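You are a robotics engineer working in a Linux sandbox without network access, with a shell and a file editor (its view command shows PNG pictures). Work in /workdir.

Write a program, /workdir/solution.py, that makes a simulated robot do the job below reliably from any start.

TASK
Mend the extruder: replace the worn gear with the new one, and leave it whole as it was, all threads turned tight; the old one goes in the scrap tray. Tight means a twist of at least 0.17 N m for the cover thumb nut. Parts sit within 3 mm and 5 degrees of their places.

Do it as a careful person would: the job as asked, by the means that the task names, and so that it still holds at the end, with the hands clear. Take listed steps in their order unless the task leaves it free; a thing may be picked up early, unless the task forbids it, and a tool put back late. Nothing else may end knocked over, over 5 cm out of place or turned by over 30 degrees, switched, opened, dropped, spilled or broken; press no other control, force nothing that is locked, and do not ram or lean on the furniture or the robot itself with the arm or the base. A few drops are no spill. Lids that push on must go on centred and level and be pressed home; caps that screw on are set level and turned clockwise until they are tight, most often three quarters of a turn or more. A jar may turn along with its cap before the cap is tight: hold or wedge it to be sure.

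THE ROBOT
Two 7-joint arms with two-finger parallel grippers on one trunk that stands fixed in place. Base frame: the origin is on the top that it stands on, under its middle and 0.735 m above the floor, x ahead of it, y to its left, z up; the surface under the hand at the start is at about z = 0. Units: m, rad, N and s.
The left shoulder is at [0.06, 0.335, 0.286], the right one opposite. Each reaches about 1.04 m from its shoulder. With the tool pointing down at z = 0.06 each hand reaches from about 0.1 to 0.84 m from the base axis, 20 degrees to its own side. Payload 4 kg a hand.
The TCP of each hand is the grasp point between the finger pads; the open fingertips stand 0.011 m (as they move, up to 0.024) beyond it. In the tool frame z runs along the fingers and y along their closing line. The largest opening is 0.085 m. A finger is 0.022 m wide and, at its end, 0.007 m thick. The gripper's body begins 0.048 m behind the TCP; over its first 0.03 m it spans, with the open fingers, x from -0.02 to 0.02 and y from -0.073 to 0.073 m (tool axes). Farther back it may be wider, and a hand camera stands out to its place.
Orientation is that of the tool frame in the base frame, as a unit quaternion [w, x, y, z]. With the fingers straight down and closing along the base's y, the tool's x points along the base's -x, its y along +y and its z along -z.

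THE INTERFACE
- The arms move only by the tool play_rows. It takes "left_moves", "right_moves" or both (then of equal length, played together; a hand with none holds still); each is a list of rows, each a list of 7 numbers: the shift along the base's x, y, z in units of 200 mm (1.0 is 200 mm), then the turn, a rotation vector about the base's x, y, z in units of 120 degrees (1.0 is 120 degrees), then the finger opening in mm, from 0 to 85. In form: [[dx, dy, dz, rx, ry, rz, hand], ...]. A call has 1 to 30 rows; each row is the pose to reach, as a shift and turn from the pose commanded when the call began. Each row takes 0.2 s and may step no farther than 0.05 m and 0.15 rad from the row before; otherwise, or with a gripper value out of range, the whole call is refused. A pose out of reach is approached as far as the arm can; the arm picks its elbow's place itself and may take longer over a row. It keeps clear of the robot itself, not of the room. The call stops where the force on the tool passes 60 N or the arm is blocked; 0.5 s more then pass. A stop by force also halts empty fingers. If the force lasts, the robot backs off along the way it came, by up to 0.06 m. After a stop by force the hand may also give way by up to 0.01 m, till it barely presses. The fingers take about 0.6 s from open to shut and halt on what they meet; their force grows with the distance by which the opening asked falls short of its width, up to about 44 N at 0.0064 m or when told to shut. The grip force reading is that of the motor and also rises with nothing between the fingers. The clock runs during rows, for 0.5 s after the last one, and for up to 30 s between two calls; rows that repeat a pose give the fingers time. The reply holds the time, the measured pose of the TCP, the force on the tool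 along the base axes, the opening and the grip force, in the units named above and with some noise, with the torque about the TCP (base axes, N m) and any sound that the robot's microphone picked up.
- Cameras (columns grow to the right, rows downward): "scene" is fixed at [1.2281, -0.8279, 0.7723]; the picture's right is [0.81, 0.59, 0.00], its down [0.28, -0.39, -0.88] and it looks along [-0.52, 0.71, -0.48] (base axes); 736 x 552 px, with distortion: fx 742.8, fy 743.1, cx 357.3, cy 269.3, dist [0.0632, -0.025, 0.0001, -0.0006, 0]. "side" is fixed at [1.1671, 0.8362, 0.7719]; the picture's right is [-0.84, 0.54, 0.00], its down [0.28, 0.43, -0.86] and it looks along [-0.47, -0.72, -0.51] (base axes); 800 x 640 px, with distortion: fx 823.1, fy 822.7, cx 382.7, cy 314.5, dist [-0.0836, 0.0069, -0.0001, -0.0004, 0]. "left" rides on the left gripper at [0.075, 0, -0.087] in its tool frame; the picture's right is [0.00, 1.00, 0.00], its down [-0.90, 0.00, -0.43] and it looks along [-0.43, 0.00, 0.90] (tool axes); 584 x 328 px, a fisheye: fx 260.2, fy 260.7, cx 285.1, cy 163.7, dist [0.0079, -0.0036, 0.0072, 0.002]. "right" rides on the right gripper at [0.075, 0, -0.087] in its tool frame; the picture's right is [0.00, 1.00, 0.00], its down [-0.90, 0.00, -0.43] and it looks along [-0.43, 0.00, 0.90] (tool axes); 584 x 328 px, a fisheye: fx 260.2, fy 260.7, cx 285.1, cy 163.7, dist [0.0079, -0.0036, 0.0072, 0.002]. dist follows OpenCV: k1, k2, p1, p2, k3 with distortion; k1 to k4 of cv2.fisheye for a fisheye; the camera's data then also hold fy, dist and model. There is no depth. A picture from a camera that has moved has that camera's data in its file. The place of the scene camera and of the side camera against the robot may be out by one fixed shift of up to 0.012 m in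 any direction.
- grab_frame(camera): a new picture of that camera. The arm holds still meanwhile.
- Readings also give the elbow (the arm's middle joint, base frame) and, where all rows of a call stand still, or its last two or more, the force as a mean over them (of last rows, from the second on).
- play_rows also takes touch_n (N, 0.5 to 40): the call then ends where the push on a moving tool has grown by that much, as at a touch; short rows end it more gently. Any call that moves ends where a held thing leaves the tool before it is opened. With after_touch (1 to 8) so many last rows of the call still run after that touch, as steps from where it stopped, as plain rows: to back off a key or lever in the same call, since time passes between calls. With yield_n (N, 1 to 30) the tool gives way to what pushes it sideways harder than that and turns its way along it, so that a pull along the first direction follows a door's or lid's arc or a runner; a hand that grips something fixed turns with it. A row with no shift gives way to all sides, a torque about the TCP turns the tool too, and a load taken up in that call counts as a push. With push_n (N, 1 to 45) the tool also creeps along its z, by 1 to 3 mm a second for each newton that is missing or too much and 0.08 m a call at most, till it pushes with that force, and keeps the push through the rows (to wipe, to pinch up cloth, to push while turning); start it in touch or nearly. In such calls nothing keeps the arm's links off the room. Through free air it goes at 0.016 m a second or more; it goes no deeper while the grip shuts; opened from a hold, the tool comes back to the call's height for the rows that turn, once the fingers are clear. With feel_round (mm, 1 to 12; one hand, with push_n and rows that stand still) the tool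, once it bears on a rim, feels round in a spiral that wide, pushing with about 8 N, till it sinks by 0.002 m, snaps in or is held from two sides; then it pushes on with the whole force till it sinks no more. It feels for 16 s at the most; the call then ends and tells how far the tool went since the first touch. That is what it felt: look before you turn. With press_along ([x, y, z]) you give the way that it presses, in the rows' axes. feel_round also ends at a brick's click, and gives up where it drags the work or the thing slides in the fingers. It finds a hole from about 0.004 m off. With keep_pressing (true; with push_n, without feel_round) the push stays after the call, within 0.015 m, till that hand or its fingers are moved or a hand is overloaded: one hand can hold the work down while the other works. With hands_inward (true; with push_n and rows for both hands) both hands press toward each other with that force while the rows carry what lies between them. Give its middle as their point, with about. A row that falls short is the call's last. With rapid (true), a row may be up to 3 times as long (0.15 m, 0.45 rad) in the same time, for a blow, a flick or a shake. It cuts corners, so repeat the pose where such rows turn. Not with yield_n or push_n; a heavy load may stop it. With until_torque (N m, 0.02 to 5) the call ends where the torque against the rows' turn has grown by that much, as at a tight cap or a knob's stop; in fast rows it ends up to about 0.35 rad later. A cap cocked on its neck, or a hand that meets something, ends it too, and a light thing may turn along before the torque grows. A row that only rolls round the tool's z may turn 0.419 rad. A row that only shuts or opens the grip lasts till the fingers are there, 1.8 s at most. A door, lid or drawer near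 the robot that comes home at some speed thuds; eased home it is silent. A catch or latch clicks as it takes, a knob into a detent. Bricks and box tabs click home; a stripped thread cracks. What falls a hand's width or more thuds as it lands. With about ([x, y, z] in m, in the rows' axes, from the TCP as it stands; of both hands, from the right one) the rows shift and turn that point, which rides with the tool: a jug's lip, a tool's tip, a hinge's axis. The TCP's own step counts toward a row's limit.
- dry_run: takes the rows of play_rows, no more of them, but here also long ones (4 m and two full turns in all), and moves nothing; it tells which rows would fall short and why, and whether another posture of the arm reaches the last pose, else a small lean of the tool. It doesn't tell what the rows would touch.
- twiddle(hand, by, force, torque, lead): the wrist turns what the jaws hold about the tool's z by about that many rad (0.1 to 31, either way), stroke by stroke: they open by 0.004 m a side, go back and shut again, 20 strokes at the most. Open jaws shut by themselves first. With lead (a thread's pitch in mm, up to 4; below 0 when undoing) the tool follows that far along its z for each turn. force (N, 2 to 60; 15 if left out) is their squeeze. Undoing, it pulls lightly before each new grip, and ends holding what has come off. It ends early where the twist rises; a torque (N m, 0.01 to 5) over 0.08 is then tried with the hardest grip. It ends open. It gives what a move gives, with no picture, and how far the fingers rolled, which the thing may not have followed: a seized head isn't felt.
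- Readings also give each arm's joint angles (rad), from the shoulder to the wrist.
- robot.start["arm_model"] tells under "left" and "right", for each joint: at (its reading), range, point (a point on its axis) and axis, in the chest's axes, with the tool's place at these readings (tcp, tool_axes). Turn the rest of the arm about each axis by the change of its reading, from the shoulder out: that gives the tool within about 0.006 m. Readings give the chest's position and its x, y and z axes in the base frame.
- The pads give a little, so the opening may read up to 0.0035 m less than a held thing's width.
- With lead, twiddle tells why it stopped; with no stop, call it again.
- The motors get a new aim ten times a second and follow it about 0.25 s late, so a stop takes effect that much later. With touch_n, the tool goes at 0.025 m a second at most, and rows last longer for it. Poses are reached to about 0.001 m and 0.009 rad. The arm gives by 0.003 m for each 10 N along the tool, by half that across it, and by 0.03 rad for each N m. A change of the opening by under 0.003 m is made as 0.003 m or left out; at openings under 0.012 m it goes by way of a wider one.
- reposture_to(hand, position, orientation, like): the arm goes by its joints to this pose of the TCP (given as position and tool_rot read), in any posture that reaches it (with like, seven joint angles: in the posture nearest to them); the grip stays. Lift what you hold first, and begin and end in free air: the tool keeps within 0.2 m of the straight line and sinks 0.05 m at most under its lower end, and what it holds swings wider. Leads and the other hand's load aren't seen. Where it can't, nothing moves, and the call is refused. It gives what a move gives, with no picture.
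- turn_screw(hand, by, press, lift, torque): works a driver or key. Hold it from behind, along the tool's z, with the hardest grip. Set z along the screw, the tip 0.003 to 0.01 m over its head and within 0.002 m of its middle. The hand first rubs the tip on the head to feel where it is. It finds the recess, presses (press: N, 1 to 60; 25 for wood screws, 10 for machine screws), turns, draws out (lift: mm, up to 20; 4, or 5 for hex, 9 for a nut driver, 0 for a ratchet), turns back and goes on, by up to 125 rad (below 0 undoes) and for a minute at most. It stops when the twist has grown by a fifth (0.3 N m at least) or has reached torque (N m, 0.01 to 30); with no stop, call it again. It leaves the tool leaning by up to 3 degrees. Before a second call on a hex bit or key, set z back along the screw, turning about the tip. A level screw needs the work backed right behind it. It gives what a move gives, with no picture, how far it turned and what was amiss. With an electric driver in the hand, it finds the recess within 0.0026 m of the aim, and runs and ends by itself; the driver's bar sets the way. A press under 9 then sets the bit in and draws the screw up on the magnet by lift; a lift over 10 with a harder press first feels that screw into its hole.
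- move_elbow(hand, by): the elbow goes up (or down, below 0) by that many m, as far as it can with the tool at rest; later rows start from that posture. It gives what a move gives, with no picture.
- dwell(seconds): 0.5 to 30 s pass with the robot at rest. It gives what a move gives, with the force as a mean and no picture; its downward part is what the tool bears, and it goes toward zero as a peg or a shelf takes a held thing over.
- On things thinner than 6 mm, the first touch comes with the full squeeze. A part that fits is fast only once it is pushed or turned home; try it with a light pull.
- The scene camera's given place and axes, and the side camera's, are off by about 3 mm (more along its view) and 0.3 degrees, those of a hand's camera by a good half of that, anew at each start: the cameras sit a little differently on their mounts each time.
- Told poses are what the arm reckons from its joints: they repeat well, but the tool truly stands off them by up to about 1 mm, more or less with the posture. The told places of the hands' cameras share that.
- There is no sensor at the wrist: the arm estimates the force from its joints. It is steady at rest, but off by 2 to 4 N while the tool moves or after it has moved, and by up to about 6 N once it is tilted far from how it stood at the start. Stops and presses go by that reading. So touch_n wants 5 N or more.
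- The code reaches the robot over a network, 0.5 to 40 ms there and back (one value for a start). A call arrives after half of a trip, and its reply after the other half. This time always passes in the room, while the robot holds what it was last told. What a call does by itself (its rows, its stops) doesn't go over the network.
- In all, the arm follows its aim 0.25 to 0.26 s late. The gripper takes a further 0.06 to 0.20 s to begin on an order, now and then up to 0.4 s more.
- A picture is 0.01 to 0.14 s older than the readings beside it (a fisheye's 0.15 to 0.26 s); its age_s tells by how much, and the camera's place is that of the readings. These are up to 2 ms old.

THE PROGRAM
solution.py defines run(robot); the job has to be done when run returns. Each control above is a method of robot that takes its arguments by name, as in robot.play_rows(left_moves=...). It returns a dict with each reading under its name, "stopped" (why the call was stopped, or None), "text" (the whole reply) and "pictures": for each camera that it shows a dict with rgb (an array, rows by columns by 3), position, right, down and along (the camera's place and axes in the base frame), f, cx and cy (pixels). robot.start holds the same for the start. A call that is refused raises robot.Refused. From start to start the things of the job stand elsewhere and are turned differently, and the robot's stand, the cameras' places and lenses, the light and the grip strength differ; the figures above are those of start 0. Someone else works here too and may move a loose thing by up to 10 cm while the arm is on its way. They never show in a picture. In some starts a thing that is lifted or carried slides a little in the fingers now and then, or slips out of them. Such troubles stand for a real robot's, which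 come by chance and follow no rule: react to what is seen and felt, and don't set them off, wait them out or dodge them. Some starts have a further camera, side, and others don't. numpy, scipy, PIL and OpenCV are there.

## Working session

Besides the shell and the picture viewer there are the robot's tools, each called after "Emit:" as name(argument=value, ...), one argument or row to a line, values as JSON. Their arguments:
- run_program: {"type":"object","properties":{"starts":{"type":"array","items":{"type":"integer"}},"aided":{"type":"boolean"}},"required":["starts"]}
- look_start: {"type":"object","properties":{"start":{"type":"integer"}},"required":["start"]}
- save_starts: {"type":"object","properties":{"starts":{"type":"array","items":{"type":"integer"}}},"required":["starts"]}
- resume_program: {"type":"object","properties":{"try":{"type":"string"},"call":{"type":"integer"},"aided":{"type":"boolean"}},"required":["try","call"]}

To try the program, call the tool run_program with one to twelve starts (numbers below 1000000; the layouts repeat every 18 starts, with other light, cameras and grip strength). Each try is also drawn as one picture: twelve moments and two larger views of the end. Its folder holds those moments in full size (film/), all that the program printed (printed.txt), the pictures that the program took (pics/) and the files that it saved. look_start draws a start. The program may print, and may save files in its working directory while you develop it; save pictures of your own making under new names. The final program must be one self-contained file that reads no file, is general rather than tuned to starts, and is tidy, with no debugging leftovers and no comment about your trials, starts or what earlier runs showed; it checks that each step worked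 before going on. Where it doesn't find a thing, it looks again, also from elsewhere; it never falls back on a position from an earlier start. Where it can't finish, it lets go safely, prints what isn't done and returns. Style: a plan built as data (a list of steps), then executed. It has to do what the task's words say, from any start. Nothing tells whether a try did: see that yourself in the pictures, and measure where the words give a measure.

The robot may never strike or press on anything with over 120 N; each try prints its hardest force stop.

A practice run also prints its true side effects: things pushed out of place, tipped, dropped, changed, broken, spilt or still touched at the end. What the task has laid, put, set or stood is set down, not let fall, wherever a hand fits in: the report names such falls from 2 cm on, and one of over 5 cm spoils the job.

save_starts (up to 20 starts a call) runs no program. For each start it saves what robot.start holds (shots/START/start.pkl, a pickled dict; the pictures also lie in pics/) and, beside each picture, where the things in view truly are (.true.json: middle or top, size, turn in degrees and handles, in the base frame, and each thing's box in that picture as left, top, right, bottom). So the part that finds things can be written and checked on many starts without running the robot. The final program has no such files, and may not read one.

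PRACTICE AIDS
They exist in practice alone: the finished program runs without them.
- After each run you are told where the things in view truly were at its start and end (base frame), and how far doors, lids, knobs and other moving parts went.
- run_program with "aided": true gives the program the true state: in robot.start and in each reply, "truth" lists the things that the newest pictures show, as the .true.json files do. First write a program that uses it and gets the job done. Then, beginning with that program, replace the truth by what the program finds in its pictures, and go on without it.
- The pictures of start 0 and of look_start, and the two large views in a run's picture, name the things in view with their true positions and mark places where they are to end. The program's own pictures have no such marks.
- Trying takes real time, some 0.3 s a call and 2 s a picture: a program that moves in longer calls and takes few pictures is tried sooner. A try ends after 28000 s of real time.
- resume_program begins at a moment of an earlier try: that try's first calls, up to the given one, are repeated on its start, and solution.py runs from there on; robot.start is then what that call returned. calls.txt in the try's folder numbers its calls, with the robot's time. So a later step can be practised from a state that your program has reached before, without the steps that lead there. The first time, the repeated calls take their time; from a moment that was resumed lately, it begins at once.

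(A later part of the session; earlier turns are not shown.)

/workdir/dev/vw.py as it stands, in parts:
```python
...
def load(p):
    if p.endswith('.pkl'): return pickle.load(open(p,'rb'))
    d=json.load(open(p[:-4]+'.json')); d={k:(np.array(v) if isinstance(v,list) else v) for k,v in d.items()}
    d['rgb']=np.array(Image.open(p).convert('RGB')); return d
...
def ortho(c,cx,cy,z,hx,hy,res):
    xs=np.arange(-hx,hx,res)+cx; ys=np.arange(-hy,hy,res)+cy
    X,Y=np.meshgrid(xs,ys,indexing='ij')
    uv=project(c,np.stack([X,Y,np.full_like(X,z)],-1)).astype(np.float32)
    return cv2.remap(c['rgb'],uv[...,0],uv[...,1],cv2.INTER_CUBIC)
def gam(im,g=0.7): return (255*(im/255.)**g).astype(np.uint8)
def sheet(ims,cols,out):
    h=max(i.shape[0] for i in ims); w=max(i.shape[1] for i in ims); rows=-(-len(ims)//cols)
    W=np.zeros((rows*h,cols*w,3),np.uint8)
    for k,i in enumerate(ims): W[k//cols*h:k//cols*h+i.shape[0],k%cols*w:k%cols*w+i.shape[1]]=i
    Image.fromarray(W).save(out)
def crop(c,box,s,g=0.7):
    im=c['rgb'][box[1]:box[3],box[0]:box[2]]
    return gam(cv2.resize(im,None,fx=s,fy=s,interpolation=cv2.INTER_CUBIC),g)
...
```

Emit:
resume_program(
  try="003_start0",
  call=20,
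  aided=true,
)

```text
start 0: the program ran to its end; ended at 272 s after 13 calls; force stops 0; side effects: extruder nut0 is still touched; picture: runs/004_start0/film.png
truly, at the start (base frame, m): new gear middle [0.652, -0.092, 0.024], turned 102.0 degrees; idler arm middle [0.58, -0.049, 0.086], turned 90.0 degrees; shaft bearing middle [0.57, -0.07, 0.099], turned 90.0 degrees; gear cover middle [0.57, -0.07, 0.098], turned 90.0 degrees; cover thumb nut middle [0.57, -0.122, 0.108], turned 90.0 degrees; cover thumb nut middle [0.57, -0.018, 0.108], turned 90.0 degrees; worn gear middle [0.57, -0.07, 0.082], turned 90.0 degrees; extruder scrap top [0.645, 0.155, 0.015], turned 90.0 degrees; leaflet middle [0.291, -0.098, 0.133], turned 94.0 degrees; extruder body middle [0.57, -0.07, 0.059], turned 90.0 degrees; extruder service board middle [0.57, -0.07, 0.011], turned 90.0 degrees; scrap tray middle [0.645, 0.155, 0.023], turned 90.0 degrees
truly, at the end (base frame, m): new gear middle [0.652, -0.092, 0.024], turned 102.0 degrees; idler arm middle [0.579, -0.049, 0.086], turned 90.0 degrees; shaft bearing middle [0.57, -0.07, 0.099], turned 90.0 degrees; gear cover middle [0.57, -0.07, 0.098], turned 90.0 degrees; cover thumb nut middle [0.569, -0.122, 0.139], turned 84.0 degrees; cover thumb nut middle [0.57, -0.018, 0.108], turned 90.0 degrees; worn gear middle [0.57, -0.07, 0.082], turned 90.0 degrees; extruder scrap top [0.645, 0.155, 0.015], turned 90.0 degrees; extruder body middle [0.57, -0.07, 0.059], turned 90.0 degrees; extruder service board middle [0.57, -0.07, 0.011], turned 90.0 degrees; leaflet middle [0.291, -0.098, 0.133], turned 94.0 degrees; scrap tray middle [0.645, 0.155, 0.023], turned 90.0 degrees
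[go] t=174.8 p=[0.5701, -0.122, 0.1323] rv=[-0.25, 0.13, -90.16] F=[0.6, -0.5, 0.8] T=[0.09, 0.04, -0.04] open=0.0375 gf=0.1 j7=0.984 ez=0.5921 stop=None
[twiddle {'by': -3.14, 'force': 30, 'torque': 0.5, 'lead': -1.0}] t=199.3 p=[0.5699, -0.1223, 0.1323] rv=[-0.13, 0.51, -89.84] F=[0.2, -0.2, 0.8] T=[0.06, -0.06, -0.06] open=0.0375 gf=0.0 j7=0.995 ez=0.5909 stop=None
      ['fingers rolled: -3.142', 'strokes: 3']
      keys {'fingers rolled': -3.142, 'strokes': 3}
      TRUE cover thumb nut [0.57, -0.122, 0.112] -93.0 0 [0.105, 0.119]
      TRUE cover thumb nut [0.57, -0.018, 0.108] 90.0 0 [0.101, 0.115]
[twiddle {'by': -3.14, 'force': 30, 'torque': 0.5, 'lead': -1.0}] t=223.8 p=[0.5699, -0.1219, 0.1328] rv=[-0.25, 0.76, -89.59] F=[1.1, -1.3, 0.9] T=[0.2, 0.1, -0.04] open=0.0375 gf=0.1 j7=1.0 ez=0.591 stop=None
      ['fingers rolled: -3.142', 'strokes: 3']
      keys {'fingers rolled': -3.142, 'strokes': 3}
      TRUE cover thumb nut [0.57, -0.122, 0.113] 86.0 0 [0.106, 0.12]
      TRUE cover thumb nut [0.57, -0.018, 0.108] 90.0 0 [0.101, 0.115]
[twiddle {'by': -3.14, 'force': 30, 'torque': 0.5, 'lead': -1.0}] t=248.1 p=[0.5703, -0.1221, 0.1333] rv=[-0.64, 0.89, -89.67] F=[0.1, -0.5, 0.1] T=[0.06, -0.05, -0.08] open=0.0375 gf=0.0 j7=1.002 ez=0.5901 stop=None
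      ['fingers rolled: -3.142', 'strokes: 3']
      keys {'fingers rolled': -3.142, 'strokes': 3}
      TRUE cover thumb nut [0.57, -0.122, 0.113] -95.0 0 [0.106, 0.12]
      TRUE cover thumb nut [0.57, -0.018, 0.108] 90.0 0 [0.101, 0.115]
[twiddle {'by': -3.14, 'force': 30, 'torque': 0.5, 'lead': -1.0}] t=270.6 p=[0.5697, -0.1226, 0.1387] rv=[-0.76, 1.14, -89.51] F=[-0.8, 0.1, -1.4] T=[0.0, -0.2, -0.1] open=0.0249 gf=44.2 j7=1.009 ez=0.5911 stop=it has come off its thread and is still held
      ['fingers rolled: -3.142', 'strokes: 3', 'stopped: it has come off its thread and is still held']
      keys {'fingers rolled': -3.142, 'strokes': 3}
      TRUE cover thumb nut [0.569, -0.122, 0.118] 84.0 0 [0.111, 0.126]
      TRUE cover thumb nut [0.57, -0.018, 0.108] 90.0 0 [0.101, 0.115]
[rel] t=272.0 p=[0.5701, -0.1222, 0.1592] rv=[-0.64, 1.27, -89.51] F=[0.4, -1.4, 0.0] T=[0.31, 0.06, -0.09] open=0.0249 gf=43.8 j7=1.016 ez=0.598 stop=None
      TRUE cover thumb nut [0.569, -0.122, 0.139] 84.0 0 [0.132, 0.146]
      TRUE cover thumb nut [0.57, -0.018, 0.108] 90.0 0 [0.101, 0.115]
```

```bash
cd /workdir; tail -3 runs/004_start0/calls.txt; python3 - <<'EOF'
import sys; sys.path.insert(0,'dev')
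from vw import *
ims=[crop(load('runs/004_start0/b1.pkl'),(185,120,385,300),4),crop(load('runs/003_start0/a1.pkl'),(185,120,385,300),4)]
c=load('runs/002_start0/a8.pkl')
o=ortho(c,0.51,-0.26,0.019,0.09,0.1,0.00025); ims.append(gam(o))
c=load('runs/002_start0/a7.pkl')
o=ortho(c,0.51,-0.26,0.019,0.09,0.1,0.00025); ims.append(gam(o))
sheet(ims,2,'v/a.png')
EOF
```

```text
31 272.0 s play_rows
32 272.0 s grab_frame
33 272.0 s grab_frame
```

View /workdir/v/a.png

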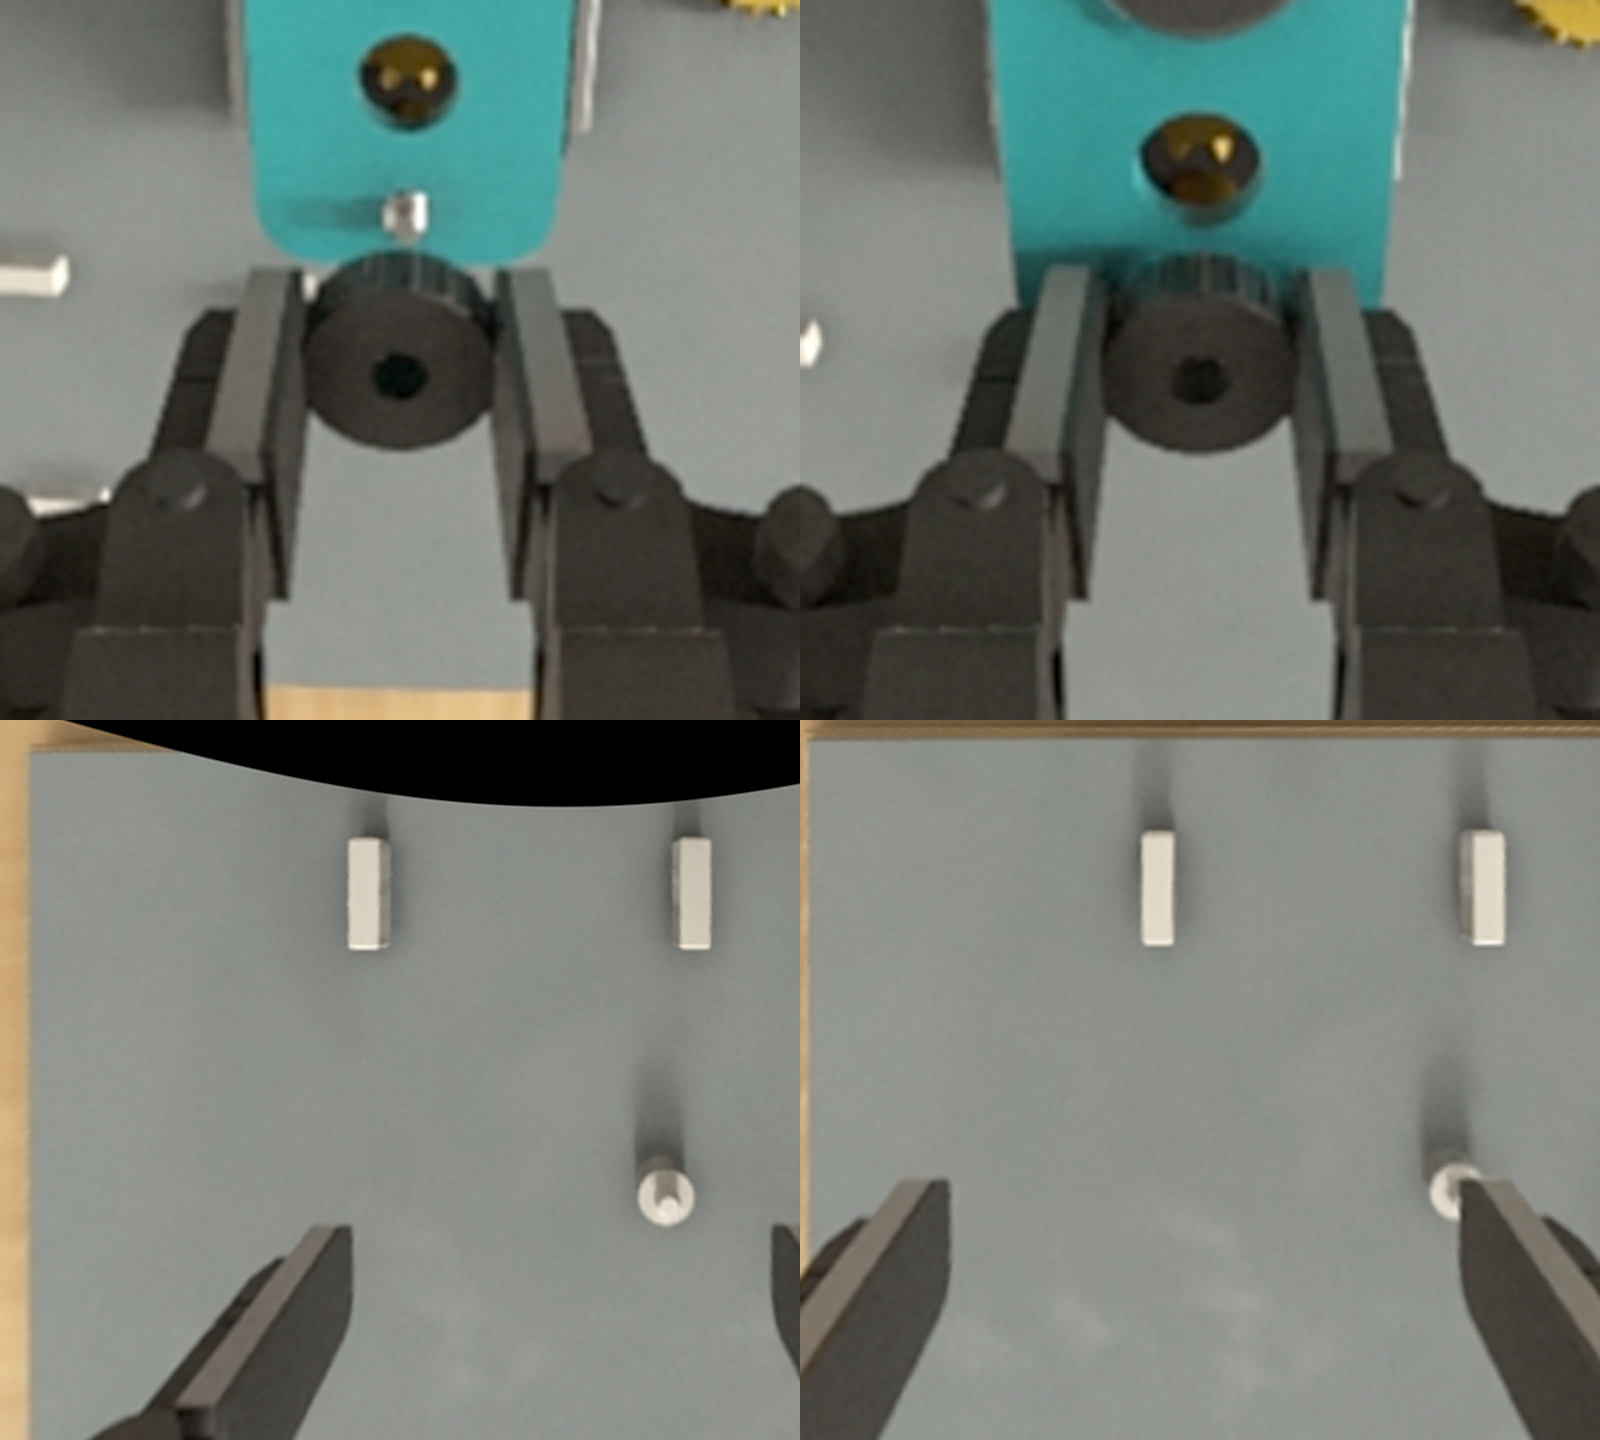

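```bash
cd /workdir; cat > dev/lib1.py <<'EOF'
import numpy as np, cv2, pickle, time
from scipy.spatial.transform import Rotation as Rot

DOWN = np.diag([-1.0, 1.0, -1.0])
def rz(a): return Rot.from_rotvec([0, 0, a]).as_matrix()
def ry(a): return Rot.from_rotvec([0, a, 0]).as_matrix()
def rx(a): return Rot.from_rotvec([a, 0, 0]).as_matrix()
def q2m(q): return Rot.from_quat([q[1], q[2], q[3], q[0]]).as_matrix()
def down(yaw_deg=0): return rz(np.radians(yaw_deg)) @ DOWN
def rv(R): return Rot.from_matrix(R).as_rotvec()
def rm(v): return Rot.from_rotvec(v).as_matrix()

class Arm:
    def __init__(s, robot, h):
        s.r = robot; s.h = h; s.L = dict(robot.start); s.grip = min(85, s.L[h + '_opening'] * 1000); s.sync()
    def sync(s): s.p = s.pos(); s.R = s.rot()
    def pos(s): return np.array(s.L[s.h + '_position'])
    def rot(s): return q2m(s.L[s.h + '_tool_rot'])
    def F(s): return np.array(s.L[s.h + '_force'])
    def j7(s): return s.L[s.h + '_joint angles'][6]
    def opening(s): return s.L[s.h + '_opening'] * 1000
    def show(s, tag, rep=None):
        L = s.L; h = s.h
        z = s.rot()[:, 2]; y = s.rot()[:, 1]
        f = lambda v, n=1: '(' + ' '.join(f'{x:.{n}f}' for x in v) + ')'
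        extra = [l for l in rep['text'].split('\n') if not l.startswith(('left_', 'right_', 'chest', 't:')) and 'joints allow' not in l] if rep else ''
        print(f"{tag} t={L['t']} p{f(s.pos()*1000)} e{f((s.pos()-s.p)*1000)} tilt{f(np.degrees(z[:2]))} yaw={np.degrees(np.arctan2(-y[0],y[1])):.1f} F{f(s.F())} T{f(L[h+'_torque'],2)} o={s.opening():.1f}/{L[h+'_gripper_force']:.0f} j7={s.j7():.2f} ez={L[h+'_elbow'][2]:.2f}", extra or '')
    def rows(s, rows, tag='rows', **kw):
        out = [[*map(float, np.array(d) / 0.2), *map(float, np.array(w) / np.radians(120)), float(g)] for d, w, g in rows]
        rep = s.r.play_rows(**{s.h + '_moves': out}, **kw); s.L.update(rep)
        d, w, s.grip = rows[-1]
        s.p = s.p + d; s.R = rm(w) @ s.R
        s.show(tag, rep)
        if rep['stopped'] or 'push_n' in kw or 'yield_n' in kw: s.sync()
        return rep
    def rel(s, d=(0, 0, 0), w=(0, 0, 0), grip=None, step=0.04, astep=0.145, hold=0, tag='rel', **kw):
        d = np.array(d, float); w = np.array(w, float)
        g = s.grip if grip is None else grip
        n = int(max(1, np.ceil(np.linalg.norm(d) / step), np.ceil(np.linalg.norm(w) / astep)))
        parts = int(np.ceil((n + hold) / 30)); n = int(np.ceil(n / parts))
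        for _ in range(parts):
            rows = [(d / parts * k / n, w / parts * k / n, g) for k in range(1, n + 1)]
            rep = s.rows(rows + [rows[-1]] * min(hold, 30 - n), tag, **kw)
            if rep['stopped']: break
        return rep
    def go(s, p=None, R=None, tag='go', **kw):
        p = s.p if p is None else np.array(p, float); R = s.R if R is None else R
        return s.rel(p - s.p, rv(R @ s.R.T), tag=tag, **kw)
    def jaw(s, mm, hold=0): return s.rel(grip=mm, hold=hold, tag=f'jaw{mm}')
    def roll(s, a, **kw): return s.rel(w=[0, 0, a], astep=0.41, tag='roll', **kw)
    def pic(s, name, cam=None):
        cam = cam or s.h
        rep = s.r.grab_frame(camera=cam); s.L.update(rep)
        p = dict(rep['pictures'][cam])
        p['state'] = {k: v for k, v in s.L.items() if k not in ('pictures', 'text', 'arm_model')}
        pickle.dump(p, open(f'{name}.pkl', 'wb'))
        return p
    def tw(s, **kw):
        rep = s.r.twiddle(hand=s.h, **kw); s.L.update(rep); s.show(f'twiddle {kw}', rep)
        s.sync(); s.grip = min(85, s.opening()); return rep
    def tr(s, *names):
        for t in s.L.get('truth', []):
            if any(n in t['name'] for n in names): print('      TRUE', t['name'], t.get('centre'), t['yaw'], t.get('tilt'), t.get('foot_top_z'))
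def truth(robot, name):
    return [t for t in robot.start['truth'] if t['name'] == name]
Z = np.array([0, 0, 1.0]); O = np.zeros(3)
EOF
cat > dev/e3.py <<'EOF'
def undo(a, n, name):
    a.go(n + [0, 0, 0.16], down(-90), grip=34)
    a.roll(-2.55 - a.j7())
    a.go(n + [0, 0, 0.128], step=0.01)
    S = 5.1; N = 13
    for i in range(9):
        rows = [(O, O, 0)] + [(O, Z * S * k / N, 0) for k in range(1, N + 1)]
        a.rows(rows, 'undo')
        if i >= 5:
            f0 = a.F()
            a.rel([0, 0, 0.004], step=0.002, hold=2, tag='pull')
            if a.F()[2] - f0[2] > -5: break
            a.rel([0, 0, -0.004], step=0.002)
        up = Z * 0.001 * S / 2 / np.pi
        rows = [(O, O, 32)] + [(up, O, 32)] + [(up, -Z * S * k / N, 32) for k in range(1, N + 1)]
        a.rows(rows, 'back')
    a.rel([0, 0, 0.025], step=0.01)
    a.roll(rv(down(-90) @ a.R.T)[2] if a.j7() < 2.5 else -np.radians(90))
    a.pic(name); a.tr('nut')
def put(a, p, z, R, grip):
    a.go([p[0], p[1], a.p[2]], R)
    a.go([p[0], p[1], z + 0.006])
    a.rel([0, 0, -0.014], step=0.002, touch_n=5, tag='touch')
    a.jaw(grip)
    a.rel([0, 0, 0.03], step=0.015)
def run(robot):
    a = Arm(robot, 'right'); l = Arm(robot, 'left')
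    c = np.array(truth(robot, 'gear cover')[0]['centre']); c[2] = 0
    l.go([0.45, 0.30, 0.35])
    a.go(c + [0, 0, 0.2], down(-90))
    for i in range(3): a.rel(tag='still')
    for d in ([.0003, 0, 0], [.0003, 0, 0], [-.0003, 0, 0], [0, 0, -.005], [0, 0, -.005], [0, 0, -.005], [0, 0, .005], [0, .001, 0], [0, -.001, 0]): a.rel(d, tag=f'step{d}')
    undo(a, c + [0, -0.052, 0], 'n0')
    put(a, c + [0.04, -0.13, 0], 0.037, down(-90), 36)
    a.go([a.p[0], a.p[1], 0.17])
    undo(a, c + [0, 0.052, 0], 'n1')
    put(a, c + [0.10, -0.13, 0], 0.037, down(-90), 36)
    a.go([a.p[0], a.p[1], 0.17])
    a.go(c + [0, 0, 0.15], down(-90), grip=62); a.pic('c0')
    a.go(c + [0, 0, 0.1135], step=0.01)
    a.jaw(0); a.pic('c1')
    for i in range(4): a.rel([0, 0, 0.003], step=0.0015)
    a.rel([0, 0, 0.04], step=0.01); a.pic('c2'); a.tr('cover', 'bear')
    put(a, c + [-0.108, -0.158, 0], 0.1135 - 0.095 + 0.021, down(-90), 62)
    a.pic('c3'); a.tr('cover', 'bear')
    a.go([a.p[0], a.p[1], 0.17], grip=85)
    a.go(c + [0, 0.03, 0.13], down(-90)); a.pic('d0')
    a.go(c + [0, -0.03, 0.13], down(-90)); a.pic('d1')
    a.go(c + [0.045, 0.0, 0.13], down(0)); a.pic('d2')
    a.go(c + [0.0, 0.0, 0.13], down(0)); a.pic('d3')
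    a.roll(-np.pi); a.pic('d4')
    a.roll(np.pi / 2)
EOF
cat dev/lib1.py dev/e3.py > solution.py
```

```text
(no output)
```

Emit:
run_program(
  starts=[0],
  aided=true,
)

```text
start 0: the program ran to its end; ended at 246 s after 107 calls; force stops 0; side effects: none; picture: runs/005_start0/film.png
truly, at the start (base frame, m): new gear middle [0.652, -0.092, 0.024], turned 102.0 degrees; idler arm middle [0.58, -0.049, 0.086], turned 90.0 degrees; shaft bearing middle [0.57, -0.07, 0.099], turned 90.0 degrees; gear cover middle [0.57, -0.07, 0.098], turned 90.0 degrees; cover thumb nut middle [0.57, -0.122, 0.108], turned 90.0 degrees; cover thumb nut middle [0.57, -0.018, 0.108], turned 90.0 degrees; worn gear middle [0.57, -0.07, 0.082], turned 90.0 degrees; extruder scrap top [0.645, 0.155, 0.015], turned 90.0 degrees; leaflet middle [0.291, -0.098, 0.133], turned 94.0 degrees; extruder body middle [0.57, -0.07, 0.059], turned 90.0 degrees; extruder service board middle [0.57, -0.07, 0.011], turned 90.0 degrees; scrap tray middle [0.645, 0.155, 0.023], turned 90.0 degrees
truly, at the end (base frame, m): new gear middle [0.652, -0.092, 0.024], turned 102.0 degrees; idler arm middle [0.579, -0.049, 0.086], turned 90.0 degrees; shaft bearing middle [0.57, -0.07, 0.099], turned 90.0 degrees; gear cover middle [0.462, -0.227, 0.023], turned 90.0 degrees; cover thumb nut middle [0.61, -0.2, 0.018], turned -179.0 degrees; cover thumb nut middle [0.669, -0.201, 0.018], turned 177.0 degrees; worn gear middle [0.57, -0.07, 0.082], turned 90.0 degrees; extruder scrap top [0.645, 0.155, 0.015], turned 90.0 degrees; extruder body middle [0.57, -0.07, 0.059], turned 90.0 degrees; extruder service board middle [0.57, -0.07, 0.011], turned 90.0 degrees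; scrap tray middle [0.645, 0.155, 0.023], turned 90.0 degrees; leaflet middle [0.291, -0.098, 0.133], turned 94.0 degrees
z=0.58 
rel t=226.8 p(570.2 -69.5 165.9) e(0.2 0.5 0.4) tilt(0.1 0.1) yaw=-90.2 F(-0.1 0.1 0.1) T(0.05 -0.11 -0.05) o=48.0/44 j7=1.08 ez=0.60 
      TRUE shaft bearing [0.57, -0.07, 0.099] 90.0 0 [0.094, 0.103]
      TRUE gear cover [0.57, -0.07, 0.15] 90.0 1 [0.147, 0.153]
      TRUE cover thumb nut [0.61, -0.2, 0.018] -179.0 0 [0.011, 0.025]
      TRUE cover thumb nut [0.669, -0.201, 0.018] 177.0 0 [0.011, 0.025]
go t=228.5 p(461.8 -227.8 165.8) e(-0.2 0.2 0.3) tilt(0.0 0.0) yaw=-90.2 F(2.5 -0.1 -0.5) T(-0.04 0.32 -0.05) o=48.0/44 j7=1.29 ez=0.67 
go t=229.6 p(462.4 -227.8 45.5) e(0.4 0.2 -0.0) tilt(0.0 0.0) yaw=-90.2 F(1.4 -0.5 -0.5) T(0.04 0.08 0.04) o=48.0/44 j7=1.29 ez=0.62 
touch t=231.2 p(462.5 -227.5 39.2) e(0.5 0.5 7.7) tilt(0.0 0.0) yaw=-90.2 F(0.6 0.1 0.5) T(0.01 -0.02 0.03) o=48.0/44 j7=1.29 ez=0.62 ["stopped in row 5 (right hand): the force on the tool changed by as much as was asked; the commanded pose now lies on the row's line, as far along as the tool got"]
jaw62 t=232.1 p(462.4 -227.5 39.1) e(-0.1 0.0 -0.1) tilt(0.0 0.0) yaw=-90.2 F(0.6 0.1 0.1) T(-0.01 -0.03 -0.01) o=62.7/0 j7=1.29 ez=0.62 
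rel t=233.1 p(462.2 -227.9 69.7) e(-0.3 -0.4 0.5) tilt(0.1 0.1) yaw=-90.2 F(-0.2 -1.0 -1.3) T(0.11 -0.20 0.01) o=62.7/0 j7=1.29 ez=0.64 
      TRUE shaft bearing [0.57, -0.07, 0.099] 90.0 0 [0.094, 0.103]
      TRUE gear cover [0.462, -0.227, 0.023] 90.0 0 [0.02, 0.026]
      TRUE cover thumb nut [0.61, -0.2, 0.018] -179.0 0 [0.011, 0.025]
      TRUE cover thumb nut [0.669, -0.201, 0.018] 177.0 0 [0.011, 0.025]
go t=234.2 p(462.3 -227.6 170.8) e(-0.2 -0.1 0.8) tilt(0.2 0.1) yaw=-90.2 F(0.5 -0.8 -2.2) T(0.13 0.01 -0.08) o=85.2/0 j7=1.29 ez=0.67 
go t=236.1 p(569.9 -40.2 129.7) e(-0.1 -0.2 -0.3) tilt(0.0 0.0) yaw=-90.2 F(-0.2 -0.6 -0.2) T(0.19 -0.22 -0.02) o=85.2/0 j7=1.03 ez=0.58 
go t=237.0 p(569.4 -99.9 129.7) e(-0.6 0.1 -0.3) tilt(0.0 0.2) yaw=-90.1 F(-0.1 0.7 0.2) T(-0.07 -0.01 -0.11) o=85.2/0 j7=1.12 ez=0.59 
go t=239.8 p(615.1 -71.2 129.8) e(0.1 -1.2 -0.2) tilt(-0.2 -0.1) yaw=0.2 F(-1.2 -0.7 1.0) T(0.06 -0.18 0.02) o=85.2/0 j7=2.50 ez=0.55 
go t=240.8 p(569.3 -71.0 129.7) e(-0.7 -1.0 -0.3) tilt(0.0 -0.1) yaw=0.1 F(-0.5 0.6 0.5) T(-0.01 -0.08 -0.04) o=85.2/0 j7=2.43 ez=0.57 
roll t=243.9 p(569.8 -70.3 130.0) e(-0.2 -0.3 0.0) tilt(0.1 0.3) yaw=179.8 F(0.8 -1.2 -0.2) T(0.19 0.03 -0.12) o=85.2/0 j7=0.05 ez=0.53 
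roll t=245.7 p(569.9 -70.3 129.9) e(-0.1 -0.3 -0.1) tilt(-0.2 0.2) yaw=-89.9 F(1.2 1.1 -0.4) T(-0.04 0.18 -0.02) o=85.2/0 j7=0.99 ez=0.58
```

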